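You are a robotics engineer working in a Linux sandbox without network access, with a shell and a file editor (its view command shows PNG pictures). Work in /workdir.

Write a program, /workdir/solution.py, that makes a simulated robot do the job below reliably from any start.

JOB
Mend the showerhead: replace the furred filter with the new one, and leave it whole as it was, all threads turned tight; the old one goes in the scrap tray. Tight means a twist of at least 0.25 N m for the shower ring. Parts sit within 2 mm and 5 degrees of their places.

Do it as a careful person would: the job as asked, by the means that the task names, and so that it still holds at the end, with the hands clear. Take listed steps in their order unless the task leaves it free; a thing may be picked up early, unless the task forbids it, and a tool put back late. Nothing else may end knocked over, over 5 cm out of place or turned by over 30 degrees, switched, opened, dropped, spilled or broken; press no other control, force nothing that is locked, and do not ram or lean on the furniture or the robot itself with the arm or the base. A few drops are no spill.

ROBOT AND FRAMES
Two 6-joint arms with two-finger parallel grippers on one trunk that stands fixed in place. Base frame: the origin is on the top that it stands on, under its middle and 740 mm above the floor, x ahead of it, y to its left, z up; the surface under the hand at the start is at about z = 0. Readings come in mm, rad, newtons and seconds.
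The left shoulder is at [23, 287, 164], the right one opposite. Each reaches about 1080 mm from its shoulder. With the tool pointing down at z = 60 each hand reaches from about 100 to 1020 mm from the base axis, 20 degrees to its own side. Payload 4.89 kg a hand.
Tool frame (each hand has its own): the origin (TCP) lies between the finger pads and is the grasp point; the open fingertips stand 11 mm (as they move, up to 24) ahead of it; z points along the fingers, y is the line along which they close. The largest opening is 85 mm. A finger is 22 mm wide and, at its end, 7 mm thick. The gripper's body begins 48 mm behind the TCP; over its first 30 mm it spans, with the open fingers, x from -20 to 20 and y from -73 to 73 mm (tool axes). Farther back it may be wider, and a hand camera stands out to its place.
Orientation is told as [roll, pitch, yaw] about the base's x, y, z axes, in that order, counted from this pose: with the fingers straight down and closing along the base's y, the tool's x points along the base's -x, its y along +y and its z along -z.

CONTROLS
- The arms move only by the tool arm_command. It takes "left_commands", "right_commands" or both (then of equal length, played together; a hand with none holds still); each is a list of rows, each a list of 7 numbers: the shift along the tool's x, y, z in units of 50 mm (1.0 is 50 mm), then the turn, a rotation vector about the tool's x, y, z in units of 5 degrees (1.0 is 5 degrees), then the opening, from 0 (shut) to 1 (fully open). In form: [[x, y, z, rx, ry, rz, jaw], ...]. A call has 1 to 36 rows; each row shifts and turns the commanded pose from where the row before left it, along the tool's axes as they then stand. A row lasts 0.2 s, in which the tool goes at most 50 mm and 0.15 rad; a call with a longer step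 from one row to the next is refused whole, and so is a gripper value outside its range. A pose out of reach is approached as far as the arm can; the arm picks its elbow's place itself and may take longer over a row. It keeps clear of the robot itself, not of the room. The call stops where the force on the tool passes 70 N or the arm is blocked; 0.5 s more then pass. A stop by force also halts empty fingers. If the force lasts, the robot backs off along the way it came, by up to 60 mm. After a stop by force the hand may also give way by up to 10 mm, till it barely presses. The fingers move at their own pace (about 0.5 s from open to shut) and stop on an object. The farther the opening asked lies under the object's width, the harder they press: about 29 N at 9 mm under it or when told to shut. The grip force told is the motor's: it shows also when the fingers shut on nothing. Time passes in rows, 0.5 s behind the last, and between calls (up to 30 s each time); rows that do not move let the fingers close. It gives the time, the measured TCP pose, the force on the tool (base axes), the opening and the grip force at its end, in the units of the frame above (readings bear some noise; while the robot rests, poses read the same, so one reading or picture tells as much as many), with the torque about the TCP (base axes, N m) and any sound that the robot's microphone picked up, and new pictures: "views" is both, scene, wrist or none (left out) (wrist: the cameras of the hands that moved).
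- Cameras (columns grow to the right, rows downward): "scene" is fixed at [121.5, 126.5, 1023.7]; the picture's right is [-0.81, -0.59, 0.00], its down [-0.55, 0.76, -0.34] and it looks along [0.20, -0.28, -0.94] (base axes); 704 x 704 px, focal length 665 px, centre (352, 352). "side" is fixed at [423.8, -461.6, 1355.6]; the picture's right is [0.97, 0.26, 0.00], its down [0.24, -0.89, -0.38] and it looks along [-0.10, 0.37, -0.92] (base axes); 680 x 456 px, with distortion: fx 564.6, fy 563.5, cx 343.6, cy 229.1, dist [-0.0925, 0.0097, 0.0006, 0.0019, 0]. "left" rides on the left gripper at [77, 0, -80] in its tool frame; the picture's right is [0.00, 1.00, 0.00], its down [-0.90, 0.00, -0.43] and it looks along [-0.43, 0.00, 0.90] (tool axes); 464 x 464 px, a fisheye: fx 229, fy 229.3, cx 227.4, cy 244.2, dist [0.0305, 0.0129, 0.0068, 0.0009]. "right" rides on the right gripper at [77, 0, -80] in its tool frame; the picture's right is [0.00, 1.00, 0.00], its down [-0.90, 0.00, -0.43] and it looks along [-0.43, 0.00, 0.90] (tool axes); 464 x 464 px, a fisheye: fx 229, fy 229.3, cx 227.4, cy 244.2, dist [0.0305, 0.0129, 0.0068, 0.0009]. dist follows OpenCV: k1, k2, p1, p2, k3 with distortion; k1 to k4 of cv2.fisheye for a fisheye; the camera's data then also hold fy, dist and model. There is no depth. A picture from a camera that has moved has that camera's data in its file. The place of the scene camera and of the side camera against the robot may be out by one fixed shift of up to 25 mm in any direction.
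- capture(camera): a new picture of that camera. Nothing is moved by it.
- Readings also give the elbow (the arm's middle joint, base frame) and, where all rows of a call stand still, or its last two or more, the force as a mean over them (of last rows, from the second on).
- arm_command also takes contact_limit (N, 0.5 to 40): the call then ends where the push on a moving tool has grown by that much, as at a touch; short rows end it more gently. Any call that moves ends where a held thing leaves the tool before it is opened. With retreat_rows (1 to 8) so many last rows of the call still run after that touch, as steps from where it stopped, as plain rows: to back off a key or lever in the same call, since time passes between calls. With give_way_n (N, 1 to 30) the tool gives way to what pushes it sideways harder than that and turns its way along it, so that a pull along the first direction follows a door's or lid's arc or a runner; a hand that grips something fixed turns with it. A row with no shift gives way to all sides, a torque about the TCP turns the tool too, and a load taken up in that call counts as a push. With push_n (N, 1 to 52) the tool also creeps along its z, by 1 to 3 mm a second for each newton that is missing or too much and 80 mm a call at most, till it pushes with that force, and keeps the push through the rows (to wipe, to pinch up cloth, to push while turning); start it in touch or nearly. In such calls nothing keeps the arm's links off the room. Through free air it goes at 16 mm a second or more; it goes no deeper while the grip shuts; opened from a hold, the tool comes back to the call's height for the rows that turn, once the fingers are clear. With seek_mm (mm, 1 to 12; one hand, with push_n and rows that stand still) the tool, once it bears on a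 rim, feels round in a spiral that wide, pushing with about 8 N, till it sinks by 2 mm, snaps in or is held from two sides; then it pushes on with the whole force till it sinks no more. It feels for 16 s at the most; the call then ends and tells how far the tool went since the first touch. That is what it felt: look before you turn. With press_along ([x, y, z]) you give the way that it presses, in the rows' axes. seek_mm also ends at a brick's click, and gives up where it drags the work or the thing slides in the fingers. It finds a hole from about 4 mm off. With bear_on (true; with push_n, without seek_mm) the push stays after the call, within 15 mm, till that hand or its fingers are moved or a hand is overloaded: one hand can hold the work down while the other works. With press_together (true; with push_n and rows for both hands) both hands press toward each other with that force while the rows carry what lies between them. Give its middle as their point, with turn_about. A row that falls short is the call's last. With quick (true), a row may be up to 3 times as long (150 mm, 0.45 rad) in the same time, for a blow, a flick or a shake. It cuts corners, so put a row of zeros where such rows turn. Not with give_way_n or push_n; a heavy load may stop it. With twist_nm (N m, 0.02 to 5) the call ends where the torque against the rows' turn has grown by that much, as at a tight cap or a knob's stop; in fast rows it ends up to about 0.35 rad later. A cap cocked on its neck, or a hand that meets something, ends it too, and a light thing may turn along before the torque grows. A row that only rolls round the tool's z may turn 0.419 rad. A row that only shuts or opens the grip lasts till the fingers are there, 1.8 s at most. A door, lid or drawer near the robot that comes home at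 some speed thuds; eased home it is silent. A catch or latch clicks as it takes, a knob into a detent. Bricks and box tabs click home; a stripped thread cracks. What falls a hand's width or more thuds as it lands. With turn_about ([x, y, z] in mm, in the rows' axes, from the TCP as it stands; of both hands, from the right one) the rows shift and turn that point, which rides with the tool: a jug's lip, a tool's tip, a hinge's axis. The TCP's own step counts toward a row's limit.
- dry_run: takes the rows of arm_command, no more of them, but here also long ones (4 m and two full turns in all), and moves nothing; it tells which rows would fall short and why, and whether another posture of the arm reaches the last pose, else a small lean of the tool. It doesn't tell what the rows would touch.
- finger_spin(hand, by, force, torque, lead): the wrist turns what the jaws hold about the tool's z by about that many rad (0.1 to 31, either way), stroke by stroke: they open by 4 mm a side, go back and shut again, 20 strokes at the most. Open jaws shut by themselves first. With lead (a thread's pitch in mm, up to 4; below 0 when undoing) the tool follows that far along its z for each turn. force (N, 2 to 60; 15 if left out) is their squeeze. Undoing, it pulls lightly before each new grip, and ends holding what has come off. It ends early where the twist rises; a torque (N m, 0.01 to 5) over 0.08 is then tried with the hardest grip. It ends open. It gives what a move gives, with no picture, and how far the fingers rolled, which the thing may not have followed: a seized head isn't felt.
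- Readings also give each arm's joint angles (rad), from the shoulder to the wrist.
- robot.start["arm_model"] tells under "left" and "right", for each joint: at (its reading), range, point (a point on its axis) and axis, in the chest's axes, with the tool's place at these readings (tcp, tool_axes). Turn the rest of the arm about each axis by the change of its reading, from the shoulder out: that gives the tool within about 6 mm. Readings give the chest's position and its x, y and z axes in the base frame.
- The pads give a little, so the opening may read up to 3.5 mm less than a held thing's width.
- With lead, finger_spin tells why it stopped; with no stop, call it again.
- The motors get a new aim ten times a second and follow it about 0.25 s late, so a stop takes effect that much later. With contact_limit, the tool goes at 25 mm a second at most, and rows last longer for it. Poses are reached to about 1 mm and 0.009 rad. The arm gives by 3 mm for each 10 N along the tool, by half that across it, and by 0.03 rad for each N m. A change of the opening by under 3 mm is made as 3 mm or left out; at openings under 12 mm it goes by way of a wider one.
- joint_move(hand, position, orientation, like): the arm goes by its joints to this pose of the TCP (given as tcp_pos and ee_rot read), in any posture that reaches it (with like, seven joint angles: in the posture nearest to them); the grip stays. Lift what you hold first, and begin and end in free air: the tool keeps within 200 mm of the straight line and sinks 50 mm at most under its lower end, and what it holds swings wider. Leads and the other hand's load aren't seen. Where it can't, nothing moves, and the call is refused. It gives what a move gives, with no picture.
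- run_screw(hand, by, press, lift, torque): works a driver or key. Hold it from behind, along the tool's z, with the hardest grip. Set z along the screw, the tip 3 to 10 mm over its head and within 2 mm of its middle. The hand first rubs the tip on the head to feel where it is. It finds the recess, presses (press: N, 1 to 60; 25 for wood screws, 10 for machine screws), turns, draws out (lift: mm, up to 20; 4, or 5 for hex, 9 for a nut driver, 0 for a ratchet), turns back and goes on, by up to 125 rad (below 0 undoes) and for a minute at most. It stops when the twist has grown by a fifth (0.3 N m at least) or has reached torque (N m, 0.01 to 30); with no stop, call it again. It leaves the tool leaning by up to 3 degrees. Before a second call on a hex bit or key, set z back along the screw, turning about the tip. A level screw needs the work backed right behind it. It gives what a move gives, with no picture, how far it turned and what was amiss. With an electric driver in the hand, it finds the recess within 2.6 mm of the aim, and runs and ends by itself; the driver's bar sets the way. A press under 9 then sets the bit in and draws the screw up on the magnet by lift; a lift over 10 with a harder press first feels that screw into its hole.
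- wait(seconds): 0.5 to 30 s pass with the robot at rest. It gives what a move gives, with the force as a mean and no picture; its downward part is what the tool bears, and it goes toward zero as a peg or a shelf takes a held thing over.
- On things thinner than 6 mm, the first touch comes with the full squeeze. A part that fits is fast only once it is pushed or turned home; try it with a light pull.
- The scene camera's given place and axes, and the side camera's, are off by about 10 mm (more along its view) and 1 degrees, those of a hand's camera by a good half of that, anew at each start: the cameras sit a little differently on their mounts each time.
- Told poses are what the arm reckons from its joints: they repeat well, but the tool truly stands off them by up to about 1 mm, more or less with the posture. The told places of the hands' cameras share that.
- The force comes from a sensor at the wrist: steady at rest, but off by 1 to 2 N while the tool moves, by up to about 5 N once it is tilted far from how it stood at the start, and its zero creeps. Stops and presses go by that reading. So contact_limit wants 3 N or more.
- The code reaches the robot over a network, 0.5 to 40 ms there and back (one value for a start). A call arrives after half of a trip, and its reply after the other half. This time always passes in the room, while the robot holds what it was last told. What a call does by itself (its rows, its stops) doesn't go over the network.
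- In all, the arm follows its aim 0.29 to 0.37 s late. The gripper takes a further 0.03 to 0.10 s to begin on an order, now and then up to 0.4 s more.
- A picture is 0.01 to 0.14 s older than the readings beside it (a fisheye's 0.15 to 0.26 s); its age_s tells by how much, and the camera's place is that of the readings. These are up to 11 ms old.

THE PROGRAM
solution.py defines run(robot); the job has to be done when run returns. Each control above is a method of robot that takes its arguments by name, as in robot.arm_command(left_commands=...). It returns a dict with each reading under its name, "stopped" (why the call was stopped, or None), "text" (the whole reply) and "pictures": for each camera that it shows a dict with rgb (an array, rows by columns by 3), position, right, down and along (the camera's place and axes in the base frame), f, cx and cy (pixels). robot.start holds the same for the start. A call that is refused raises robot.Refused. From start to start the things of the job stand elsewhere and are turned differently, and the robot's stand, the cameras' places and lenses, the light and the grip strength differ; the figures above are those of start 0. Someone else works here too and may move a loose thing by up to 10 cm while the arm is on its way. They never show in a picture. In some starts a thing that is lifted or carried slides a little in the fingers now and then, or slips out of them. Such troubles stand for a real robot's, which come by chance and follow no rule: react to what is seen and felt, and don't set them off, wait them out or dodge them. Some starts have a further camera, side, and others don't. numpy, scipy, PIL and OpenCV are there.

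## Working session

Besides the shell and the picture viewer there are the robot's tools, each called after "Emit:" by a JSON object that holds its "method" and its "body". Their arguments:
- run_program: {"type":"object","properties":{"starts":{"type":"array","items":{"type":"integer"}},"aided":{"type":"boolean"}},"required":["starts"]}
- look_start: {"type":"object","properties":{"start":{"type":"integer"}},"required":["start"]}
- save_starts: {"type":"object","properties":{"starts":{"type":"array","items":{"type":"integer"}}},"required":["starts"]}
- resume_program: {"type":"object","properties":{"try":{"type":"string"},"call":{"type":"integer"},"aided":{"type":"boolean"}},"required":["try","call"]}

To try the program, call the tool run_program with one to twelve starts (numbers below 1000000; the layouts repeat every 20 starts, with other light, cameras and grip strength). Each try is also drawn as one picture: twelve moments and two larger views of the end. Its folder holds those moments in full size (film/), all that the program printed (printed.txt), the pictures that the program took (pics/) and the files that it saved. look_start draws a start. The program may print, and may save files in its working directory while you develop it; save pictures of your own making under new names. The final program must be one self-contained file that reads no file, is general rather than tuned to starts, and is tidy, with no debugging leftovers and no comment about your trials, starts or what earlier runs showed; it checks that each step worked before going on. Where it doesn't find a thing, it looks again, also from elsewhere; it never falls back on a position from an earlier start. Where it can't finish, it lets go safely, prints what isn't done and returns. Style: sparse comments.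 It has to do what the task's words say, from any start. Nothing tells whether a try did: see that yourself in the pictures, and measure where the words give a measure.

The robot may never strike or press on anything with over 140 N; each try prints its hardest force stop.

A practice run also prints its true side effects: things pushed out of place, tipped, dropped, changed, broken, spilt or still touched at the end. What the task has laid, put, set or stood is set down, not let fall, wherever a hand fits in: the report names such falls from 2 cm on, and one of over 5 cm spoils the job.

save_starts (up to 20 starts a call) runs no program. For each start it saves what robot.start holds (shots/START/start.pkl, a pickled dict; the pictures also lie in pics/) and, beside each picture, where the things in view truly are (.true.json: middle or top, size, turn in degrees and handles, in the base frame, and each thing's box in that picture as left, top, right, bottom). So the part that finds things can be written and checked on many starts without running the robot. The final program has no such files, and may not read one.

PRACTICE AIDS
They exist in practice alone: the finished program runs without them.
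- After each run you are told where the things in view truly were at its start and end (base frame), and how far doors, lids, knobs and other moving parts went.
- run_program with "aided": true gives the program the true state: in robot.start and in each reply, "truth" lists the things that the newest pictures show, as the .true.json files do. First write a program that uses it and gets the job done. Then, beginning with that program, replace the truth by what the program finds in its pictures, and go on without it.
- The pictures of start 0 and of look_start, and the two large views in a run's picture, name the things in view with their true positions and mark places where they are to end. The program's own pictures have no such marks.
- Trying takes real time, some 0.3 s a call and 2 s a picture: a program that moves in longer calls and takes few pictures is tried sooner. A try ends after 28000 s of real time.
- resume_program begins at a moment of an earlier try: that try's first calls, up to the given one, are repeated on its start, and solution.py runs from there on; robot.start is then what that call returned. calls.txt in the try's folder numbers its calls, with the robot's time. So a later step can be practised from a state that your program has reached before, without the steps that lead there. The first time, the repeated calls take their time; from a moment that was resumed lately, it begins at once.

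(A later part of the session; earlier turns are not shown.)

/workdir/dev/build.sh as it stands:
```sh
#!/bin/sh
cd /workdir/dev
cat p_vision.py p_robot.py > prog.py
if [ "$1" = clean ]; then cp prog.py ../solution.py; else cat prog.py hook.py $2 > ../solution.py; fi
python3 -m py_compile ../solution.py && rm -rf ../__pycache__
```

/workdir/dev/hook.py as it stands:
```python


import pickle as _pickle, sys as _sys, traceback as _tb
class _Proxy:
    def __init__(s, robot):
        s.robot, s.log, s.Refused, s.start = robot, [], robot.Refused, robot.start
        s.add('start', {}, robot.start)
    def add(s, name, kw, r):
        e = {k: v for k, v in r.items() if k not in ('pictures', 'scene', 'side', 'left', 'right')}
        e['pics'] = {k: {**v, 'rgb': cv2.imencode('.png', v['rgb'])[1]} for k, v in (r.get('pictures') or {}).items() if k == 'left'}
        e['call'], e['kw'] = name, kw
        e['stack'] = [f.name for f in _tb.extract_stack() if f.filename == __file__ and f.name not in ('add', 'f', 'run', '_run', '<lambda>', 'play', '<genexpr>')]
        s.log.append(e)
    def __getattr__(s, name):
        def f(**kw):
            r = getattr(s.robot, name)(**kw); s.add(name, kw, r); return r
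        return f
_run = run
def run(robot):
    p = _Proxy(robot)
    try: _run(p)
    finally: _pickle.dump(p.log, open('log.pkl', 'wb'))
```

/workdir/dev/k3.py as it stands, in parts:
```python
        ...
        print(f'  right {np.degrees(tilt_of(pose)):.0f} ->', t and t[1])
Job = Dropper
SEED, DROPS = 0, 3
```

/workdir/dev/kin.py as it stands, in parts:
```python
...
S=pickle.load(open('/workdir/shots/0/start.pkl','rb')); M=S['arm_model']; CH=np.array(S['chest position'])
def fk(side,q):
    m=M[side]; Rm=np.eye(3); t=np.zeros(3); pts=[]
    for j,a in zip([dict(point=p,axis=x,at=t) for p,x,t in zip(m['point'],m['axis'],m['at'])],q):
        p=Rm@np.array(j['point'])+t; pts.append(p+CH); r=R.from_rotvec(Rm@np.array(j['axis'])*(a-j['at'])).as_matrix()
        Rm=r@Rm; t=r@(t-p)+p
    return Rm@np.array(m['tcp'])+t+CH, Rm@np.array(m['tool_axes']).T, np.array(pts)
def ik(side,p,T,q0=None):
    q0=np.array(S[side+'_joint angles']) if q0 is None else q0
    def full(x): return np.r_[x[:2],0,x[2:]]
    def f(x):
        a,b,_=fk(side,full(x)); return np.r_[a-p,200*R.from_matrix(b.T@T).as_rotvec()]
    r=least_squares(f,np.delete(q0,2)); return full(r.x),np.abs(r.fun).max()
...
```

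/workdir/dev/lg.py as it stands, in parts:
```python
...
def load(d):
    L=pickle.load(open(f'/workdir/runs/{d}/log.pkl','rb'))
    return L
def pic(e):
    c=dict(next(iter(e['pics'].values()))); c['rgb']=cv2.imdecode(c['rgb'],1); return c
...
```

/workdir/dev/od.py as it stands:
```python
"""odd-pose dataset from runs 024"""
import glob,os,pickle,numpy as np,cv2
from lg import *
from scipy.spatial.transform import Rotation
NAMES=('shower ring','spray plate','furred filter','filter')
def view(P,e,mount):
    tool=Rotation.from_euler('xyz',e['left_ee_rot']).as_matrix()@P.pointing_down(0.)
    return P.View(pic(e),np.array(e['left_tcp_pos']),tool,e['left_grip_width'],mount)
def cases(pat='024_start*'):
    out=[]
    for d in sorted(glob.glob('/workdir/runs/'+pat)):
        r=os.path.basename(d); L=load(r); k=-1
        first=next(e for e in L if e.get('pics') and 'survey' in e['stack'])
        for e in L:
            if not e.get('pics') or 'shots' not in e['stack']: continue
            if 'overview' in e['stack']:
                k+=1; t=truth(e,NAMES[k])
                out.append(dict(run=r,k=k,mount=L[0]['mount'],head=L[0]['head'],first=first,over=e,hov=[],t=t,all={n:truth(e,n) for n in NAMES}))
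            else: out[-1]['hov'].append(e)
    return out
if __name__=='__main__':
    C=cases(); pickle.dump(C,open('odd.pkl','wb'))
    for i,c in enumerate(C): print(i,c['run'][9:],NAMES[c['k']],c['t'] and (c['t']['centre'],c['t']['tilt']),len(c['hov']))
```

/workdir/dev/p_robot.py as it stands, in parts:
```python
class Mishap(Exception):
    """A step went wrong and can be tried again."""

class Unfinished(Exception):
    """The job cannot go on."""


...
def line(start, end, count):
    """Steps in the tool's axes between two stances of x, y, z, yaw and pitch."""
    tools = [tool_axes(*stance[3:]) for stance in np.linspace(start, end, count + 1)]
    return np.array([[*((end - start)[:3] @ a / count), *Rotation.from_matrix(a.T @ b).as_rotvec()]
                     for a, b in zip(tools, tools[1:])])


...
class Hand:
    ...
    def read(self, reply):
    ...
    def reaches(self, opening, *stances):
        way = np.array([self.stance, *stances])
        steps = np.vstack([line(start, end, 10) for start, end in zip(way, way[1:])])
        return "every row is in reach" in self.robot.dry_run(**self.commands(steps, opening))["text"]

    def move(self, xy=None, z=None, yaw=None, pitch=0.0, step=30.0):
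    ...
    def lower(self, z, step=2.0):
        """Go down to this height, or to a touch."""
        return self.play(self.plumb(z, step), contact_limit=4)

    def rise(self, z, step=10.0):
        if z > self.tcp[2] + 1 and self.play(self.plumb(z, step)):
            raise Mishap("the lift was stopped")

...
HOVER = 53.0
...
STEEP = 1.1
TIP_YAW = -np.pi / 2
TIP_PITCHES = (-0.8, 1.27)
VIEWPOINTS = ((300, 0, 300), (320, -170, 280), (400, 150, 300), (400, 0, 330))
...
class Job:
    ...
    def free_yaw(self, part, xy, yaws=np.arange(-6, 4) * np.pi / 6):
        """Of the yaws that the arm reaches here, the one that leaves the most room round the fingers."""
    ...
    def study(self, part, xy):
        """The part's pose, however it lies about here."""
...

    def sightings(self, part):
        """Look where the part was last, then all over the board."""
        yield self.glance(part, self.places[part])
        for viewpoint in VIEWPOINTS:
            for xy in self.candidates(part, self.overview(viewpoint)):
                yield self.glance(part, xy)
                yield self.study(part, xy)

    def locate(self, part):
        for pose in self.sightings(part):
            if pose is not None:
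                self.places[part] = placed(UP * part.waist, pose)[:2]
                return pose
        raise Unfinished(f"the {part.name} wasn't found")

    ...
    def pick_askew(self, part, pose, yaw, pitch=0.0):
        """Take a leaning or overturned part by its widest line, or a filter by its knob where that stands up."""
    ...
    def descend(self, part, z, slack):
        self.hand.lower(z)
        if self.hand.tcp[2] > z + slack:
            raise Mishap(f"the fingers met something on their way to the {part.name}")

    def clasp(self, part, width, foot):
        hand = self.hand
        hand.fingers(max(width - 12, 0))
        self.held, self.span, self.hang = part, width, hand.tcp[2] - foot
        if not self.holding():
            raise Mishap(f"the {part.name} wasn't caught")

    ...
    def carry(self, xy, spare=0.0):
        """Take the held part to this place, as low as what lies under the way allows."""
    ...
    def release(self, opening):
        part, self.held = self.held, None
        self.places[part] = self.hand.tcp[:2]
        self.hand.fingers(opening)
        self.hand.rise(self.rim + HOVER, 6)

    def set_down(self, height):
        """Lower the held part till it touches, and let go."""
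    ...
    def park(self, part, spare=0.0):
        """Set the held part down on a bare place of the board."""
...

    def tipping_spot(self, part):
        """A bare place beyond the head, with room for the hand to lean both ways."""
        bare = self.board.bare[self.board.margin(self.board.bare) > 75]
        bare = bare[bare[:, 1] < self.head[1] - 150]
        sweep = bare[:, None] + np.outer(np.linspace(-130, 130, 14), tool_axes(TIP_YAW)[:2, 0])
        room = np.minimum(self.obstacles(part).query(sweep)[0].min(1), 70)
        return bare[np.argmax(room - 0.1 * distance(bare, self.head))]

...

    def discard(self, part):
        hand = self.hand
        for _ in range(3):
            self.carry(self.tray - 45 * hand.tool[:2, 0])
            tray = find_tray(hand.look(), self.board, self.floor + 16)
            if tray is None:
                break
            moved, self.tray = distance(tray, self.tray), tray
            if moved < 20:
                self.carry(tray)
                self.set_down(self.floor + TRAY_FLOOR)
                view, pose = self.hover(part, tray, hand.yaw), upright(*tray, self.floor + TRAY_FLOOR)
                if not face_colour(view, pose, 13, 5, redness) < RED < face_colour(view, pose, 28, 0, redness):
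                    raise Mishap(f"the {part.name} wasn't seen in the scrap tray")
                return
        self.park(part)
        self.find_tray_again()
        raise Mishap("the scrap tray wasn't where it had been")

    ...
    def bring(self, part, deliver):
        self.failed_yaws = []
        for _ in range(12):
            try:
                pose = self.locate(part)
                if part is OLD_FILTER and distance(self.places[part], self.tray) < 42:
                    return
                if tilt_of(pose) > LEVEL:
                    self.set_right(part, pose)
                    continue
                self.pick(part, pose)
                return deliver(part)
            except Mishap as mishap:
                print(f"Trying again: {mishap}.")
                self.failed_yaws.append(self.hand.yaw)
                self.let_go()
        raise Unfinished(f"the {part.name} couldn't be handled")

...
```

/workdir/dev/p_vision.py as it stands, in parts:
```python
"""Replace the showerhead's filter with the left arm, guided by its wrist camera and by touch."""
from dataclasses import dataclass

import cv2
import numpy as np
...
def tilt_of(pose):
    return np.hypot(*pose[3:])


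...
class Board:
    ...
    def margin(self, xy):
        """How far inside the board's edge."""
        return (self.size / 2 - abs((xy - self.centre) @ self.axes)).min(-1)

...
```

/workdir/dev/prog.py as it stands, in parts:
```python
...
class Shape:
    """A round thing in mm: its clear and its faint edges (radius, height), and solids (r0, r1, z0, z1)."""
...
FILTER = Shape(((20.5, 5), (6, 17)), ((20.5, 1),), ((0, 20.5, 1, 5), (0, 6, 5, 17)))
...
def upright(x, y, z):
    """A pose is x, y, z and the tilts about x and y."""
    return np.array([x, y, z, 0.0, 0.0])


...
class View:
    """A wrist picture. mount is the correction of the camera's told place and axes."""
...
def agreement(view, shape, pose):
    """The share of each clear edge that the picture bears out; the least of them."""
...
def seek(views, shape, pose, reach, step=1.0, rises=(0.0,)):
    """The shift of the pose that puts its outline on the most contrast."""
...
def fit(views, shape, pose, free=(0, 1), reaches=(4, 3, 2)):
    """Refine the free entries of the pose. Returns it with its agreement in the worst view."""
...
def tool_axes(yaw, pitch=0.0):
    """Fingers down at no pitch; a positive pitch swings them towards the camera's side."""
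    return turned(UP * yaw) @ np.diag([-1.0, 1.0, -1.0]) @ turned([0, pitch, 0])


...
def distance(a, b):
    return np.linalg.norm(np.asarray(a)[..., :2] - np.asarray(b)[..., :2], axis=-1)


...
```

```bash
cd /workdir/dev; cat > t27.py <<'E'
from kin import *
import prog
np.set_printoptions(precision=2,suppress=True,linewidth=220)
rng=np.array(M['left']['range']); print(rng.T)
print(fk('left',S['left_joint angles'])[2])
def path(p,yaw,pitches):
    q=None; out=[]
    for y in np.linspace(0,yaw,5): q,e=ik('left',np.array([*p,100]),prog.tool_axes(y),q)
    q0=q.copy()
    for pit in pitches:
        q=q0.copy()
        for a in np.linspace(0,pit,9): q,e=ik('left',np.array([*p,40]),prog.tool_axes(yaw,a),q)
        ok=e<1 and (q>=rng[:,0]).all() and (q<=rng[:,1]).all()
        out.append((ok,q,fk('left',q)[2]))
    return out
for yaw in np.radians([-180,-150,-120,-90,-60,-30,0,30,60,90]):
    print('yaw',round(np.degrees(yaw)), ' x=260..460')
    for y in (150,50,-50,-150,-250):
        s=''
        for x in range(260,461,50):
            o=path((x,y),yaw,(-0.8,1.27))
            s+=f" {'AB'[0] if o[0][0] else '.'}{'B' if o[1][0] else '.'}(e{o[1][1][3]:.1f} w{o[1][1][5]:.1f})"
        print(f'{y:6d}',s)
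E
python3 t27.py
```

```text
[[-2.97 -1.66  0.    0.03 -1.15 -2.97 -3.05]
 [ 2.97  1.95  0.    2.86  4.76  2.97  3.05]]
[[ 59.9  420.3  163.8 ]
 [ 22.97 287.34 163.8 ]
 [ 22.97 287.34 163.8 ]
 [108.71 399.44 585.6 ]
 [478.72 296.67 507.18]
 [444.8  174.3  507.18]
 [541.06 147.19 407.19]]
yaw -180  x=260..460
   150  AB(e2.6 w2.6) AB(e2.6 w2.5) AB(e2.5 w2.3) AB(e2.5 w2.2) AB(e2.4 w2.1)
    50  AB(e2.4 w2.7) AB(e2.4 w2.6) AB(e2.3 w2.5) AB(e2.3 w2.4) AB(e2.2 w2.3)
   -50  AB(e2.2 w2.8) AB(e2.1 w2.7) AB(e2.1 w2.6) AB(e2.0 w2.5) AB(e2.0 w2.5)
  -150  AB(e1.9 w2.8) AB(e1.8 w2.7) AB(e1.8 w2.7) AB(e1.7 w2.6) AB(e1.7 w2.6)
  -250  AB(e1.6 w2.8) AB(e1.5 w2.8) AB(e1.5 w2.7) AB(e1.4 w2.7) AB(e1.4 w2.6)
yaw -150  x=260..460
   150  AB(e2.5 w2.8) AB(e2.5 w2.8) AB(e2.4 w2.8) AB(e2.3 w2.8) AB(e2.2 w2.7)
    50  AB(e2.2 w2.8) AB(e2.2 w2.8) AB(e2.2 w2.8) AB(e2.1 w2.8) AB(e2.1 w2.8)
   -50  AB(e1.8 w2.7) AB(e1.9 w2.8) AB(e1.9 w2.8) AB(e1.9 w2.8) AB(e1.8 w2.8)
  -150  AB(e1.5 w2.7) AB(e1.5 w2.7) AB(e1.5 w2.8) AB(e1.5 w2.8) AB(e1.5 w2.8)
  -250  AB(e1.0 w2.7) AB(e1.1 w2.7) AB(e1.1 w2.8) AB(e1.1 w2.8) AB(e1.1 w2.8)
yaw -120  x=260..460
   150  AB(e2.1 w2.5) AB(e2.1 w2.6) AB(e2.0 w2.6) AB(e2.0 w2.7) AB(e2.0 w2.7)
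    50  AB(e1.8 w2.4) AB(e1.8 w2.5) AB(e1.7 w2.6) AB(e1.7 w2.6) AB(e1.6 w2.7)
   -50  AB(e1.4 w2.4) AB(e1.4 w2.4) AB(e1.4 w2.5) AB(e1.3 w2.5) AB(e1.3 w2.6)
  -150  AB(e1.0 w2.3) AB(e0.9 w2.4) AB(e0.9 w2.4) AB(e0.8 w2.5) AB(e0.8 w2.5)
  -250  A.(e-0.0 w2.3) A.(e-0.0 w2.4) A.(e-0.0 w2.4) A.(e-0.0 w2.5) A.(e-0.0 w2.5)
yaw -90  x=260..460
   150  .B(e1.9 w2.2) AB(e1.8 w2.2) AB(e1.7 w2.3) AB(e1.6 w2.4) AB(e1.5 w2.4)
    50  AB(e1.5 w2.1) AB(e1.5 w2.1) AB(e1.4 w2.2) AB(e1.3 w2.3) AB(e1.2 w2.3)
   -50  AB(e1.2 w2.0) AB(e1.1 w2.1) AB(e1.0 w2.1) AB(e0.9 w2.2) AB(e0.8 w2.2)
  -150  AB(e0.6 w2.0) AB(e0.4 w2.0) AB(e0.2 w2.1) A.(e-0.0 w2.1) A.(e-0.0 w2.2)
  -250  A.(e-0.0 w2.0) A.(e-0.0 w2.0) A.(e-0.0 w2.1) A.(e-0.0 w2.1) A.(e-0.0 w2.2)
yaw -60  x=260..460
   150  .B(e1.8 w1.9) .B(e1.7 w1.9) .B(e1.6 w2.0) AB(e1.4 w2.0) AB(e1.3 w2.0)
    50  AB(e1.5 w1.8) AB(e1.4 w1.8) AB(e1.2 w1.9) AB(e1.1 w1.9) AB(e0.9 w1.9)
   -50  AB(e1.1 w1.7) AB(e1.0 w1.7) AB(e0.8 w1.8) AB(e0.6 w1.8) AB(e0.3 w1.8)
  -150  AB(e0.5 w1.6) AB(e0.2 w1.6) A.(e-0.0 w1.7) A.(e-0.0 w1.7) A.(e-0.0 w1.8)
  -250  A.(e-0.0 w1.5) A.(e-0.0 w1.6) A.(e-0.0 w1.6) A.(e-0.0 w1.7) A.(e-0.0 w1.7)
yaw -30  x=260..460
   150  .B(e1.8 w1.6) .B(e1.7 w1.6) AB(e1.5 w1.6) AB(e1.4 w1.7) AB(e1.2 w1.7)
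    50  AB(e1.5 w1.4) AB(e1.4 w1.5) AB(e1.3 w1.5) AB(e1.1 w1.6) AB(e0.9 w1.6)
   -50  AB(e1.2 w1.3) AB(e1.1 w1.4) AB(e0.9 w1.4) AB(e0.7 w1.5) AB(e0.4 w1.5)
  -150  AB(e0.8 w1.2) AB(e0.6 w1.3) AB(e0.3 w1.3) A.(e-0.0 w1.3) A.(e-0.0 w1.4)
  -250  A.(e-0.0 w1.1) A.(e-0.0 w1.2) A.(e-0.0 w1.2) A.(e-0.0 w1.2) A.(e-0.0 w1.2)
yaw 0  x=260..460
   150  AB(e1.9 w1.3) AB(e1.8 w1.3) AB(e1.7 w1.3) AB(e1.5 w1.4) AB(e1.3 w1.4)
    50  AB(e1.8 w1.1) AB(e1.6 w1.2) AB(e1.5 w1.2) AB(e1.3 w1.2) AB(e1.1 w1.2)
   -50  AB(e1.5 w1.0) AB(e1.4 w1.0) AB(e1.2 w1.1) AB(e1.1 w1.1) AB(e0.9 w1.1)
  -150  AB(e1.2 w0.9) AB(e1.1 w0.9) AB(e0.9 w1.0) AB(e0.7 w1.0) AB(e0.3 w1.0)
  -250  AB(e0.8 w0.8) AB(e0.6 w0.8) AB(e0.3 w0.9) A.(e-0.0 w0.9) A.(e-0.0 w0.9)
yaw 30  x=260..460
   150  AB(e2.2 w1.0) AB(e2.1 w1.0) AB(e1.9 w1.0) AB(e1.8 w1.0) AB(e1.6 w1.0)
    50  AB(e2.1 w0.8) AB(e1.9 w0.8) AB(e1.8 w0.9) AB(e1.7 w0.9) AB(e1.5 w0.9)
   -50  AB(e1.9 w0.6) AB(e1.8 w0.7) AB(e1.7 w0.7) AB(e1.5 w0.7) AB(e1.3 w0.8)
  -150  AB(e1.7 w0.5) AB(e1.6 w0.6) AB(e1.5 w0.6) AB(e1.3 w0.6) AB(e1.1 w0.6)
  -250  AB(e1.5 w0.4) AB(e1.4 w0.5) AB(e1.2 w0.5) AB(e1.0 w0.5) AB(e0.8 w0.5)
yaw 60  x=260..460
   150  AB(e2.5 w0.8) AB(e2.4 w0.8) AB(e2.2 w0.7) AB(e2.1 w0.7) AB(e2.0 w0.7)
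    50  AB(e2.5 w0.5) AB(e2.3 w0.5) AB(e2.2 w0.5) AB(e2.1 w0.5) AB(e1.9 w0.5)
   -50  AB(e2.4 w0.3) AB(e2.3 w0.4) AB(e2.1 w0.4) AB(e2.0 w0.4) AB(e1.9 w0.4)
  -150  AB(e2.2 w0.3) AB(e2.1 w0.3) AB(e2.0 w0.3) AB(e1.9 w0.3) AB(e1.7 w0.3)
  -250  AB(e1.9 w0.4) AB(e1.8 w0.3) AB(e1.7 w0.3) AB(e1.7 w0.3) AB(e1.5 w0.3)
yaw 90  x=260..460
   150  A.(e2.9 w0.6) AB(e2.8 w0.5) AB(e2.6 w0.4) AB(e2.5 w0.4) AB(e2.4 w0.4)
    50  AB(e2.9 w0.3) AB(e2.7 w0.3) AB(e2.6 w0.3) AB(e2.5 w0.3) AB(e2.4 w0.3)
   -50  AB(e2.5 w0.5) AB(e2.4 w0.5) AB(e2.4 w0.4) AB(e2.3 w0.4) AB(e2.2 w0.4)
  -150  AB(e2.2 w0.7) AB(e2.2 w0.7) AB(e2.1 w0.6) AB(e2.0 w0.6) AB(e1.9 w0.5)
  -250  AB(e2.0 w0.9) AB(e1.9 w0.8) .B(e1.8 w0.8) .B(e1.8 w0.7) .B(e1.7 w0.7)
```

View /workdir/start0/pics/000_scene.png

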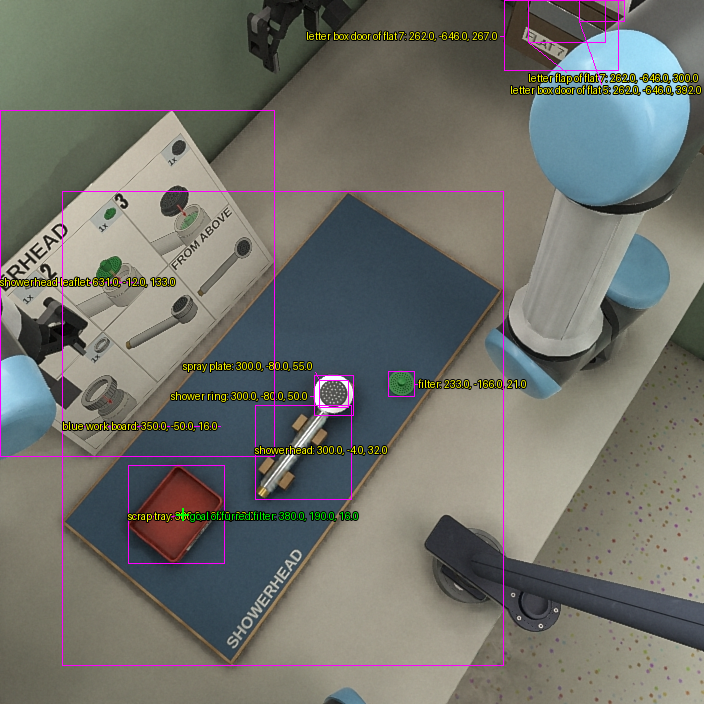

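```bash
cd /workdir/dev; cat > t28.py <<'E'
from kin import *
import prog
np.set_printoptions(precision=0,suppress=True,linewidth=220)
rng=np.array(M['left']['range'])
def path(p,yaw,pitches):
    q=None; out=[]
    for y in np.linspace(0,yaw,5): q,e=ik('left',np.array([*p,100]),prog.tool_axes(y),q)
    q0=q.copy()
    for pit in pitches:
        q=q0.copy()
        for a in np.linspace(0,pit,9): q,e=ik('left',np.array([*p,35]),prog.tool_axes(yaw,a),q)
        ok=e<1 and (q>=rng[:,0]).all() and (q<=rng[:,1]).all()
        out.append((ok,q,fk('left',q)[2]))
    return out
for yaw in np.radians([-180,-150,-135,-120,-90,60,90]):
    for p in ((400,-220),(310,-170),(430,-50)):
        o=path(p,yaw,(-0.8,1.27))
        print(round(np.degrees(yaw)),p,o[1][0],'elbow',o[1][2][3],'w1',o[1][2][4],'w2',o[1][2][5],'w3',o[1][2][6],'| A',o[0][0],o[0][2][4],o[0][2][5],o[0][2][6])
E
python3 t28.py
```

```text
-180 (400, -220) True elbow [190.  71. 368.] w1 [ 263. -113.   30.] w2 [ 145. -160.   30.] w3 [ 264. -220.   77.] | A True [599. -72. 265.] [ 514. -167.  265.] [ 502. -220.  134.]
-180 (310, -170) True elbow [143.  81. 405.] w1 [182. -63.  43.] w2 [ 59. -96.  43.] w3 [ 174. -170.   77.] | A True [513. -23. 263.] [ 426. -115.  263.] [ 412. -170.  134.]
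-180 (430, -50) True elbow [241. 121. 405.] w1 [279.  60.  20.] w2 [172.  -8.  20.] w3 [294. -50.  77.] | A True [603.  97. 270.] [539. -12. 270.] [532. -50. 134.]
-150 (400, -220) True elbow [179.  82. 393.] w1 [ 288. -208.  154.] w2 [ 169. -253.  154.] w3 [ 282. -288.   77.] | A True [555.  24. 240.] [477. -76. 240.] [ 488. -169.  134.]
-150 (310, -170) True elbow [138. 102. 434.] w1 [ 213. -179.  171.] w2 [  90. -211.  171.] w3 [ 192. -238.   77.] | A True [468.  75. 238.] [388. -23. 238.] [ 398. -119.  134.]
-150 (430, -50) True elbow [202. 148. 457.] w1 [293. -17. 113.] w2 [182. -78. 113.] w3 [ 312. -118.   77.] | A True [555. 188. 255.] [502.  72. 255.] [518.   1. 134.]
-135 (400, -220) True elbow [197.  57. 336.] w1 [ 331. -279.  185.] w2 [ 214. -326.  185.] w3 [ 304. -316.   77.] | A True [520.  64. 218.] [444. -38. 218.] [ 472. -148.  134.]
-135 (310, -170) True elbow [156.  76. 394.] w1 [ 252. -244.  190.] w2 [ 131. -281.  190.] w3 [ 214. -266.   77.] | A True [434. 114. 215.] [355.  15. 215.] [382. -98. 134.]
-135 (430, -50) True elbow [206. 149. 457.] w1 [339. -84. 172.] w2 [ 229. -147.  172.] w3 [ 334. -146.   77.] | A True [515. 226. 241.] [467. 108. 241.] [502.  22. 134.]
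-120 (400, -220) True elbow [224.  32. 217.] w1 [ 382. -326.  195.] w2 [ 266. -378.  195.] w3 [ 332. -338.   77.] | A True [484.  92. 191.] [408. -10. 191.] [ 451. -132.  134.]
-120 (310, -170) True elbow [180.  55. 345.] w1 [ 300. -288.  197.] w2 [ 180. -330.  197.] w3 [ 242. -288.   77.] | A True [399. 141. 189.] [319.  42. 189.] [361. -82. 134.]
-120 (430, -50) True elbow [229. 131. 425.] w1 [ 394. -137.  191.] w2 [ 286. -204.  190.] w3 [ 362. -168.   77.] | A True [470. 254. 219.] [425. 136. 219.] [481.  38. 134.]
-90 (400, -220) False elbow [259.  46. 196.] w1 [ 449. -296.  225.] w2 [ 338. -357.  225.] w3 [ 374. -314.   95.] | A True [419. 104. 148.] [337.   8. 148.] [ 400. -118.  134.]
-90 (310, -170) True elbow [239.  36. 198.] w1 [ 410. -316.  201.] w2 [ 296. -372.  201.] w3 [ 310. -306.   77.] | A True [337. 152. 146.] [250.  59. 146.] [310. -68. 134.]
-90 (430, -50) True elbow [288. 113. 349.] w1 [ 508. -175.  200.] w2 [ 408. -252.  200.] w3 [ 430. -186.   77.] | A True [392. 276. 167.] [344. 159. 167.] [430.  52. 134.]
60 (400, -220) True elbow [333. 243. 437.] w1 [498. 141.  97.] w2 [431.  33.  97.] w3 [ 468. -102.   77.] | A True [ 387. -235.  253.] [ 274. -293.  253.] [ 349. -308.  134.]
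60 (310, -170) True elbow [308. 255. 467.] w1 [410. 191.  94.] w2 [342.  83.  94.] w3 [378. -52.  77.] | A True [ 308. -193.  257.] [ 191. -242.  257.] [ 259. -258.  134.]
60 (430, -50) True elbow [305. 347. 503.] w1 [504. 293. 170.] w2 [471. 170. 170.] w3 [498.  68.  77.] | A True [392. -51. 243.] [ 289. -126.  243.] [ 379. -138.  134.]
90 (400, -220) True elbow [346. 206. 394.] w1 [436. 142.  18.] w2 [362.  39.  18.] w3 [400. -84.  77.] | A True [ 469. -263.  270.] [ 361. -330.  270.] [ 400. -322.  134.]
90 (310, -170) True elbow [332. 204. 409.] w1 [351. 190.  18.] w2 [274.  89.  18.] w3 [310. -34.  77.] | A True [ 388. -219.  271.] [ 276. -278.  271.] [ 310. -272.  134.]
90 (430, -50) True elbow [375. 328. 434.] w1 [389. 324.  42.] w2 [356. 201.  42.] w3 [430.  86.  77.] | A True [476. -81. 266.] [ 379. -164.  265.] [ 430. -152.  134.]
```

```bash
cd /workdir/dev; cat vs.py mk.py lg.py; cat replay.py; cat t26.py | head -40
```

```text
import pickle
from lg import *
import prog as P
np.set_printoptions(precision=2,suppress=True,linewidth=200)
def views(filt=lambda run,i,e:True):
    cur=None
    for run,i,mount,rim in pickle.load(open('/workdir/dev/views.pkl','rb')):
        if cur!=run: L=load(run); cur=run
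        e=L[i]
        if not filt(run,i,e): continue
        tool=P.Rotation.from_euler('xyz',e['left_ee_rot']).as_matrix()@P.pointing_down(0)
        yield run,i,e,P.View(pic(e),np.array(e['left_tcp_pos']),tool,e['left_grip_width'],mount),{t['name']:t for t in e.get('truth',[])}
"""collect calibrated views with truth into views.pkl"""
import sys,io,contextlib,pickle
from replay import *
from multiprocessing import Pool
def one(a):
    run,mod=a
    with contextlib.redirect_stdout(io.StringIO()):
        try: P,L,rec,job=replay(run,10**6,30,mod)
        except AssertionError: return []
    return [(run,i,job.hand.mount.copy(),job.rim) for i,e in enumerate(L) if e.get('pics') and 'left' in e['pics'] and i>0]
if __name__=='__main__':
    import os
    out=pickle.load(open('views.pkl','rb')) if os.path.exists('views.pkl') else []
    for o in Pool(2,maxtasksperchild=1).map(one,[(r,sys.argv[1]) for r in sys.argv[2:]],1): out+=o
    pickle.dump(out,open('views.pkl','wb')); print(len(out))
import pickle,cv2,numpy as np,glob
def load(d):
    L=pickle.load(open(f'/workdir/runs/{d}/log.pkl','rb'))
    return L
def pic(e):
    c=dict(next(iter(e['pics'].values()))); c['rgb']=cv2.imdecode(c['rgb'],1); return c
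def truth(e,n):
    for t in e.get('truth',[]):
        if t['name']==n: return t
def extra(e):
    return ' | '.join(l for l in e['text'].split('\n') if not l.startswith(('t:','left_','right_','chest','right joints','left joints')))
"""python3 replay.py RUN [from to] [module]: re-run the program on logged replies, printing vision results."""
import sys, importlib, numpy as np, cv2
from lg import *
np.set_printoptions(precision=2,suppress=True,linewidth=200)
class End(BaseException): pass
class Fake:
    class Refused(Exception): pass
    def __init__(s,L,stop): s.L,s.i,s.stop=L,0,stop; s.start=s.get()
    def get(s):
        e=dict(s.L[s.i]); e['pictures']={k:{**v,'rgb':cv2.imdecode(v['rgb'],1)} for k,v in e['pics'].items()}; return e
    def __getattr__(s,n):
        def f(**kw):
            s.i+=1
            if s.i>=min(len(s.L),s.stop): raise End
            e=s.L[s.i]
            assert e['call']==n and kw.get('views')==e['kw'].get('views'),(s.i,n,e['call'],e['stack'])
            return s.get()
        return f
def replay(run,a=0,b=10**6,mod='prog',names=('fit_leaning','nozzles','face_colour','find_tray','find_discs','find_green','calibrate','fit')):
    P=importlib.import_module(mod); L=load(run); R=Fake(L,b); depth=[0]; rec=[]; jobs=[]
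    shapes={id(getattr(P,n)):n for n in ('RING','PLATE','FILTER','WHOLE_HEAD','OPEN_HEAD')}
    def wrap(n):
        g=getattr(P,n); g=getattr(g,'orig',g)
        def f(*x,**k):
            depth[0]+=1
            try: r=g(*x,**k)
            finally: depth[0]-=1
            if depth[0]==0:
                who=sys._getframe(1).f_code.co_name; rec.append((R.i,who,n,x,r))
                if R.i>=a: print('  ',R.i,who,n,shapes.get(id(x[1]),'') if len(x)>1 else '',(r[0],round(float(r[1]),2)) if isinstance(r,tuple) else np.array(r) if r is not None else None)
            return r
        f.orig=g; setattr(P,n,f)
    for n in names: wrap(n)
    J=getattr(P.Job,'orig',P.Job)
    def mk(r): jobs.append(J(r)); return jobs[0]
    mk.orig=J; P.Job=mk
    try: P.run(R)
    except End: pass
    return P,L,rec,jobs[0]
if __name__=='__main__':
    replay(sys.argv[1],int(sys.argv[2]) if len(sys.argv)>2 else 0,int(sys.argv[3]) if len(sys.argv)>3 else 10**6,*sys.argv[4:5])
"""flat check on odd poses (must fail)"""
import prog as P
from od import *
C=pickle.load(open('odd.pkl','rb')); SH=(P.RING,P.PLATE,P.FILTER,P.FILTER)
for i,c in enumerate(C):
    if not c['hov']: continue
    fl=c['head'][2]-40; sh=SH[c['k']]; out=[]
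    for e in c['hov']:
        v=view(P,e,c['mount']); p,q=P.fit([v],sh,P.seek([v],sh,P.upright(*c['t']['centre'][:2],fl),18))
        out.append(f"{q:.2f}"+('N' if c['k']==1 and P.nozzles(v,p) else ''))
    if c['t']['tilt']>100: print(i,NAMES[c['k']][:6],c['t']['tilt'],*out,end=' || ')
```

```bash
cd /workdir/dev; cat > t29.py <<'E'
"""knob agreement of seated filters"""
import pickle,glob
from lg import *
import prog as P
np.set_printoptions(precision=2,suppress=True,linewidth=200)
KNOB=P.Shape(((6,17),),(),P.FILTER.solids)
SEATED=P.Shape(((6,17),),((20.5,5),),P.FILTER.solids+((20.8,25.2,0,18),))
def allviews():
    cur=None
    for run,i,mount,rim in pickle.load(open('views.pkl','rb')):
        if cur!=run: L=load(run); cur=run
        yield run,i,L[i],mount,rim
    for d in sorted(glob.glob('../runs/025*')):
        L=load(d.split('/')[-1])
        for i,e in enumerate(L):
            if i and e.get('pics'): yield d[-12:],i,e,L[0]['mount'],L[0]['head'][2]
pos=[];neg=[]
for run,i,e,mount,rim in allviews():
    if 'hover' not in e['stack']: continue
    T={t['name']:t for t in e.get('truth',[])}
    if 'showerhead' not in T: continue
    tcp=np.array(e['left_tcp_pos'])
    for n in('filter','furred filter'):
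        t=T.get(n)
        if not t or P.distance(t['centre'],tcp)>30: continue
        others=[T[k] for k in('spray plate',) if k in T and P.distance(T[k]['centre'],tcp)<30]
        if others or t['centre'][2]<40: continue
        tool=P.Rotation.from_euler('xyz',e['left_ee_rot']).as_matrix()@P.tool_axes(0)
        v=P.View(pic(e),tcp,tool,e['left_grip_width'],mount)
        h,hq=P.fit([v],P.OPEN_HEAD,P.seek([v],P.OPEN_HEAD,P.upright(*tcp[:2],rim),4))
        g=h+[0,0,-18,0,0]; p,q=P.fit([v],KNOB,g)
        (pos if t['centre'][2]<45 else neg).append((q,P.distance(p,g),hq,P.agreement(v,KNOB,g),n=='filter'))
pos,neg=np.array(pos),np.array(neg)
print(len(pos));print(pos[np.argsort(pos[:,0])][:12]); print(pos[np.argsort(-pos[:,1])][:5]);print(neg)
E
python3 t29.py
```

```text
38
[[0.68 0.37 0.84 0.62 0.  ]
 [0.68 0.64 0.81 0.57 0.  ]
 [0.69 0.33 0.83 0.68 1.  ]
 [0.69 0.29 0.8  0.67 0.  ]
 [0.71 0.17 0.87 0.72 0.  ]
 [0.72 0.5  0.82 0.7  0.  ]
 [0.73 0.43 0.84 0.67 0.  ]
 [0.73 0.4  0.87 0.7  0.  ]
 [0.73 0.53 0.73 0.65 1.  ]
 [0.74 0.27 0.79 0.73 0.  ]
 [0.74 0.3  0.86 0.74 1.  ]
 [0.78 0.4  0.88 0.72 0.  ]]
[[0.79 1.03 0.82 0.59 1.  ]
 [0.85 0.98 0.87 0.71 1.  ]
 [0.9  0.98 0.86 0.6  1.  ]
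 [0.89 0.74 0.92 0.7  1.  ]
 [0.8  0.74 0.88 0.67 1.  ]]
[[0.49 1.04 0.34 0.4  0.  ]
 [0.49 1.44 0.29 0.38 0.  ]
 [0.48 2.57 0.3  0.32 0.  ]
 [0.56 2.3  0.27 0.33 0.  ]
 [0.52 0.7  0.29 0.49 0.  ]
 [0.52 1.2  0.67 0.37 0.  ]
 [0.51 0.95 0.61 0.43 0.  ]
 [0.41 0.77 0.61 0.3  0.  ]
 [0.59 0.53 0.71 0.53 0.  ]
 [0.52 0.99 0.69 0.44 0.  ]
 [0.44 1.77 0.66 0.26 0.  ]
 [0.55 0.54 0.67 0.46 0.  ]
 [0.35 1.24 0.74 0.23 0.  ]
 [0.4  1.05 0.67 0.36 0.  ]
 [0.5  1.67 0.72 0.4  0.  ]
 [0.5  0.42 0.73 0.46 0.  ]
 [0.29 0.89 0.75 0.28 0.  ]
 [0.47 1.63 0.71 0.35 0.  ]
 [0.48 0.53 0.75 0.44 0.  ]
 [0.52 1.31 0.66 0.37 0.  ]]
```

```bash
cd /workdir/dev; python3 - <<'E'
s=open('p_robot.py').read()
def rep(a,b):
    global s
    assert s.count(a)==1,(s.count(a),a)
    s=s.replace(a,b)
rep('''class Unfinished(Exception):''','''class Miss(Mishap):
    """The part wasn't where the fingers went for it."""


class Unfinished(Exception):''')
rep('''line(start, end, 10) for start''','''line(start, end, 9) for start''')
rep('''TIP_YAW = -np.pi / 2
''','''TIP_YAWS = (-2.1, -2.45, -1.6)
''')
rep('''    def sightings(self, part):
        """Look where the part was last, then all over the board."""
''','''    def sightings(self, part, doubt):
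        """Look where the part was last, then all over the board."""
        if doubt:
            yield self.study(part, self.places[part])
''')
rep('''    def locate(self, part):
        for pose in self.sightings(part):''','''    def locate(self, part, doubt):
        for pose in self.sightings(part, doubt):''')
rep('''raise Mishap(f"the fingers met something''','''raise Miss(f"the fingers met something''')
rep('''raise Mishap(f"the {part.name} wasn't caught")''','''raise Miss(f"the {part.name} wasn't caught")''')
a=s.index('    def tipping_spot'); b=s.index('    def discard')
s=s[:a]+'''    def tipping_place(self, part):
        """A bare spot beyond the head and a yaw, at which the hand has room and reach to lean both ways."""
        board, obstacles, options = self.board, self.obstacles(part), []
        bare = board.bare[(board.margin(board.bare) > 70) & (board.bare[:, 1] < self.head[1] - 100)]
        for yaw in TIP_YAWS:
            sweep = bare[:, None] + np.outer(np.linspace(-200, 130, 18), tool_axes(yaw)[:2, 0])
            room = np.minimum(obstacles.query(sweep)[0].min(1), board.margin(sweep[:, -1]) + 60)
            merit = np.minimum(room, 70) - 0.05 * distance(bare, self.head)
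            options.append((merit.max(), yaw, bare[merit.argmax()]))
        low, high = self.floor + 15, self.rim + HOVER
        back, forth = TIP_PITCHES
        for _, yaw, spot in sorted(options, reverse=True):
            way = (high, 0), (low, back), (high, forth), (low, forth)
            if self.hand.reaches(part.width + 20, *([*spot, z, yaw, pitch] for z, pitch in way)):
                return spot, yaw
        raise Unfinished(f"there is no room to turn the {part.name} over")

    def take_askew(self, part, pose, yaws):
        yaw = self.free_yaw(part, self.places[part], yaws[(yaws > -3.5) & (yaws < 2)])
        if yaw is None:
            raise Unfinished(f"the {part.name} lies out of reach")
        self.pick_askew(part, pose, yaw)

    def set_right(self, part, pose):
        """Bring a leaning or overturned part a step nearer to lying upright."""
        hand, tilt, facing = self.hand, tilt_of(pose), np.arctan2(pose[3], -pose[4])
        if tilt < STEEP:
            self.take_askew(part, pose, facing + np.arange(-2, 3) * np.pi)
            return self.park(part)
        spot, tip_yaw = self.tipping_place(part)
        level = tilt > np.pi - 0.15
        askance = 0.0 if level else (facing - tip_yaw + np.pi) % (2 * np.pi) - np.pi
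        if distance(self.places[part], spot) < 25 and abs(askance) < 0.4:
            self.pick_askew(part, pose, tip_yaw + askance, TIP_PITCHES[0])
            hand.rise(self.floor + 60)
            hand.move(spot, yaw=tip_yaw, pitch=min(TIP_PITCHES[0] + tilt, TIP_PITCHES[1]))
            hand.lower(self.floor + 10)
            return self.release(self.span + 20)
        self.take_askew(part, pose, tip_yaw + askance + np.arange(-2, 3) * np.pi * (1 / 4 if level else 1))
        reverse = not level and np.cos(hand.yaw - facing) < 0
        self.carry(spot)
        hand.move(yaw=tip_yaw + np.pi * reverse)
        self.set_down(self.floor)

'''+s[b:]
rep('''        self.failed_yaws = []
        for _ in range(12):
            try:
                pose = self.locate(part)''','''        self.failed_yaws, doubt = [], False
        for _ in range(12):
            try:
                pose = self.locate(part, doubt)''')
rep('''                self.failed_yaws.append(self.hand.yaw)
''','''                self.failed_yaws.append(self.hand.yaw)
                doubt = isinstance(mishap, Miss) and not doubt
''')
open('p_robot.py','w').write(s)
E
./build.sh dev k3.py
```

```text
(no output)
```

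Emit:
{"method": "run_program", "body": {"starts": [60,62,108], "aided": true}}

```text
start 60: the program ran to its end; ended at 744 s after 349 calls; force stops 0; side effects: none; picture: runs/026_start60/film.png
truly, at the start (base frame, mm): filter middle [233.0, -166.0, 21.0], turned 171.0 degrees; spray plate middle [300.0, -80.0, 55.0], turned -90.0 degrees; shower ring middle [300.0, -80.0, 50.0], turned -90.0 degrees; scrap top [380.0, 190.0, 16.0], turned -90.0 degrees; showerhead leaflet middle [631.0, -12.0, 133.0], turned -92.0 degrees; scrap tray middle [380.0, 190.0, 23.0], turned -90.0 degrees; blue work board middle [350.0, -50.0, 16.0], turned -90.0 degrees; showerhead middle [300.0, -4.0, 32.0], turned -90.0 degrees
truly, at the end (base frame, mm): filter middle [300.0, -80.0, 43.0], turned 171.0 degrees; spray plate middle [300.0, -80.0, 55.0], turned -92.0 degrees; shower ring middle [299.0, -80.0, 50.0], turned 164.0 degrees; furred filter middle [381.0, 188.0, 25.0], turned -90.0 degrees; scrap top [380.0, 190.0, 16.0], turned -90.0 degrees; showerhead middle [299.0, -3.0, 32.0], turned -90.0 degrees; blue work board middle [350.0, -50.0, 16.0], turned -90.0 degrees; scrap tray middle [380.0, 190.0, 23.0], turned -90.0 degrees; showerhead leaflet middle [631.0, -12.0, 133.0], turned -92.0 degrees
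DROP shower az-27 o32 (58, 20, 180)
Trying again: x.
  right 179 -> 180
  right 179 -> 0
DROP furred az59 o24 (19, 61, 0)
Trying again: x.
Trying again: the fingers met something on their way to the furred filter.
Trying again: stopped in row 9 (left hand): the held thing left the tool; the commanded pose is now the measured one.
The showerhead is mended.

start 62: the program ran to its end; ended at 677 s after 309 calls; force stops 0; side effects: none; picture: runs/026_start62/film.png
truly, at the start (base frame, mm): filter middle [234.0, -257.0, 21.0], turned 60.0 degrees; spray plate middle [300.0, -80.0, 55.0], turned -90.0 degrees; shower ring middle [300.0, -80.0, 50.0], turned -90.0 degrees; scrap top [380.0, 190.0, 16.0], turned -90.0 degrees; showerhead leaflet middle [638.0, -30.0, 133.0], turned -89.0 degrees; scrap tray middle [380.0, 190.0, 23.0], turned -90.0 degrees; blue work board middle [350.0, -50.0, 16.0], turned -90.0 degrees; showerhead middle [300.0, -4.0, 32.0], turned -90.0 degrees
truly, at the end (base frame, mm): filter middle [300.0, -80.0, 43.0], turned 53.0 degrees; spray plate middle [457.0, 75.0, 21.0], turned 51.0 degrees; shower ring middle [343.0, -196.0, 20.0], turned -105.0 degrees; furred filter middle [381.0, 190.0, 25.0], turned -90.0 degrees; scrap top [380.0, 190.0, 16.0], turned -90.0 degrees; showerhead leaflet middle [638.0, -30.0, 133.0], turned -89.0 degrees; scrap tray middle [380.0, 190.0, 23.0], turned -90.0 degrees; showerhead middle [300.0, -3.0, 32.0], turned -90.0 degrees; blue work board middle [350.0, -50.0, 16.0], turned -90.0 degrees
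truly, parts that move: letter box door of flat 7 turns from 0 (shut) to 88 (open) degrees: 0 at the start, 0 to 0 on the way, 0 at the end; letter flap of flat 7 turns from 0 (shut) to 80 (open) degrees: -0 at the start, -0 to -0 on the way, -0 at the end
DROP shower az-19 o43 (84, 20, 180)
Trying again: x.
  right 179 -> 180
  right 179 -> 0
DROP new az-111 o43 (49, 28, 27)
Trying again: x.
  right 26 -> 0
DROP spray az45 o21 (220, 21, 180)
Trying again: x.
Stopped: there is no room to turn the spray plate over. Not done: fit the spray plate, screw the ring on tight, slide the head back to its place.

start 108: the program ran to its end; ended at 212 s after 82 calls; force stops 0; side effects: none; picture: runs/026_start108/film.png
truly, at the start (base frame, mm): filter middle [182.0, -72.0, 21.0], turned -57.0 degrees; spray plate middle [250.0, -80.0, 55.0], turned -90.0 degrees; shower ring middle [250.0, -80.0, 50.0], turned -90.0 degrees; scrap top [330.0, 190.0, 16.0], turned -90.0 degrees; showerhead leaflet middle [596.0, -129.0, 133.0], turned -89.0 degrees; scrap tray middle [330.0, 190.0, 23.0], turned -90.0 degrees
truly, at the end (base frame, mm): filter middle [182.0, -72.0, 21.0], turned -57.0 degrees; spray plate middle [265.0, -147.0, 21.0], turned 123.0 degrees; shower ring middle [284.0, -196.0, 20.0], turned 10.0 degrees; furred filter middle [250.0, -79.0, 43.0], turned -90.0 degrees; scrap top [330.0, 190.0, 16.0], turned -90.0 degrees; showerhead middle [250.0, -2.0, 32.0], turned -90.0 degrees; blue work board middle [300.0, -50.0, 16.0], turned -90.0 degrees; showerhead leaflet middle [596.0, -129.0, 133.0], turned -89.0 degrees; scrap tray middle [330.0, 190.0, 23.0], turned -90.0 degrees
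DROP spray az-78 o34 (70, 21, 180)
Trying again: x.
Stopped: there is no room to turn the spray plate over. Not done: take the spray plate out, scrap the furred filter, fit the new filter, fit the spray plate, screw the ring on tight, slide the head back to its place.
```

```bash
cd /workdir/dev; python3 - <<'E'
from lg import *
for r in ('026_start62','026_start108'):
    L=load(r)
    for i,e in enumerate(L):
        if e['call']=='dry_run' and 'tipping_place' in e['stack']: print(r,i,e['text'][:420].replace('\n',' | '))
E
```

```text
026_start62 59 every row is in reach
026_start62 93 every row is in reach
026_start62 306 left hand would fall short: row 26, 27, 28, 29, 30, 31, 32, 33, 34, 35, 36 (row 26: joint 3 at its end (1 is at the shoulder); short by 2.0 mm and 0.052 rad; no clear posture reaches the last pose from here; it does with the tool turned by [-0.07, -0.14, -0.506] rad about the base axes)
026_start62 307 left hand would fall short: row 27, 28, 29, 30, 31, 32, 33, 34, 35, 36 (row 27: the arm would meet the robot's body; short by 8.0 mm and 0.227 rad; no clear posture reaches the last pose from here; it does with the tool turned by [-0.314, 0.209, -0.349] rad about the base axes)
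026_start62 308 left hand would fall short: row 25, 26, 27, 28, 29, 30, 31, 32, 33, 34, 35, 36 (row 25: joint 3 at its end (1 is at the shoulder); short by 5.0 mm and 0.122 rad; no clear posture reaches the last pose from here)
026_start108 78 left hand would fall short: row 27, 28, 29, 30, 31, 32, 33, 34, 35, 36 (row 27: joint 3 at its end (1 is at the shoulder); short by 10.0 mm and 0.262 rad; no clear posture reaches the last pose from here; it does with the tool turned by [-0.367, -0.105, -0.349] rad about the base axes)
026_start108 79 left hand would fall short: row 27, 28, 29, 30, 31, 32, 33, 34, 35, 36 (row 27: the arm would meet the robot's body; short by 4.0 mm and 0.105 rad; no clear posture reaches the last pose from here; it does with the tool turned by [-0.192, 0.052, -0.175] rad about the base axes)
026_start108 80 left hand would fall short: row 26, 27, 28, 29, 30, 31, 32, 33, 34, 35, 36 (row 26: the arm would meet the robot's body; short by 9.0 mm and 0.262 rad; no clear posture reaches the last pose from here)
```

```bash
cd /workdir/dev; python3 - <<'E'
s=open('p_robot.py').read()
a=s.index('    def tipping_place'); b=s.index('    def take_askew')
s=s[:a]+'''    def tipping_place(self, part):
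        """A bare spot and a yaw at which the hand has room and reach to lean both ways."""
        board, obstacles, options = self.board, self.obstacles(part), []
        spots = np.unique(np.round(board.bare / 25) * 25, axis=0)
        for spot, yaw in product(spots[board.margin(spots) > 55], TIP_YAWS):
            sweep = spot + np.outer(np.linspace(-240, 130, 20), tool_axes(yaw)[:2, 0])
            room = min(obstacles.query(sweep)[0].min(), board.margin(sweep[-1]) + 70, 75)
            if room > 45:
                options.append((room + 0.05 * sweep[0, 1], yaw, *spot))
        low, high = self.floor + 15, self.rim + HOVER
        way = (high, 0), (low, TIP_PITCHES[0]), (high, TIP_PITCHES[1]), (low, TIP_PITCHES[1])
        for _, yaw, *spot in sorted(options, reverse=True):
            if self.hand.reaches(part.width + 20, *([*spot, z, yaw, pitch] for z, pitch in way)):
                return np.array(spot), yaw
        raise Unfinished(f"there is no room to turn the {part.name} over")

'''+s[b:]
open('p_robot.py','w').write(s)
s=open('p_vision.py').read()
s=s.replace('from dataclasses import dataclass\n','from dataclasses import dataclass\nfrom itertools import product\n')
open('p_vision.py','w').write(s)
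s=open('k3.py').read()
s=s.replace('''Job = Dropper''','''    def tipping_place(self, part):
        n = len(self.robot.log); r = super().tipping_place(part); print('  tip', r[0], r[1], len(self.robot.log) - n); return r
Job = Dropper''')
open('k3.py','w').write(s)
E
./build.sh dev k3.py
```

```text
(no output)
```

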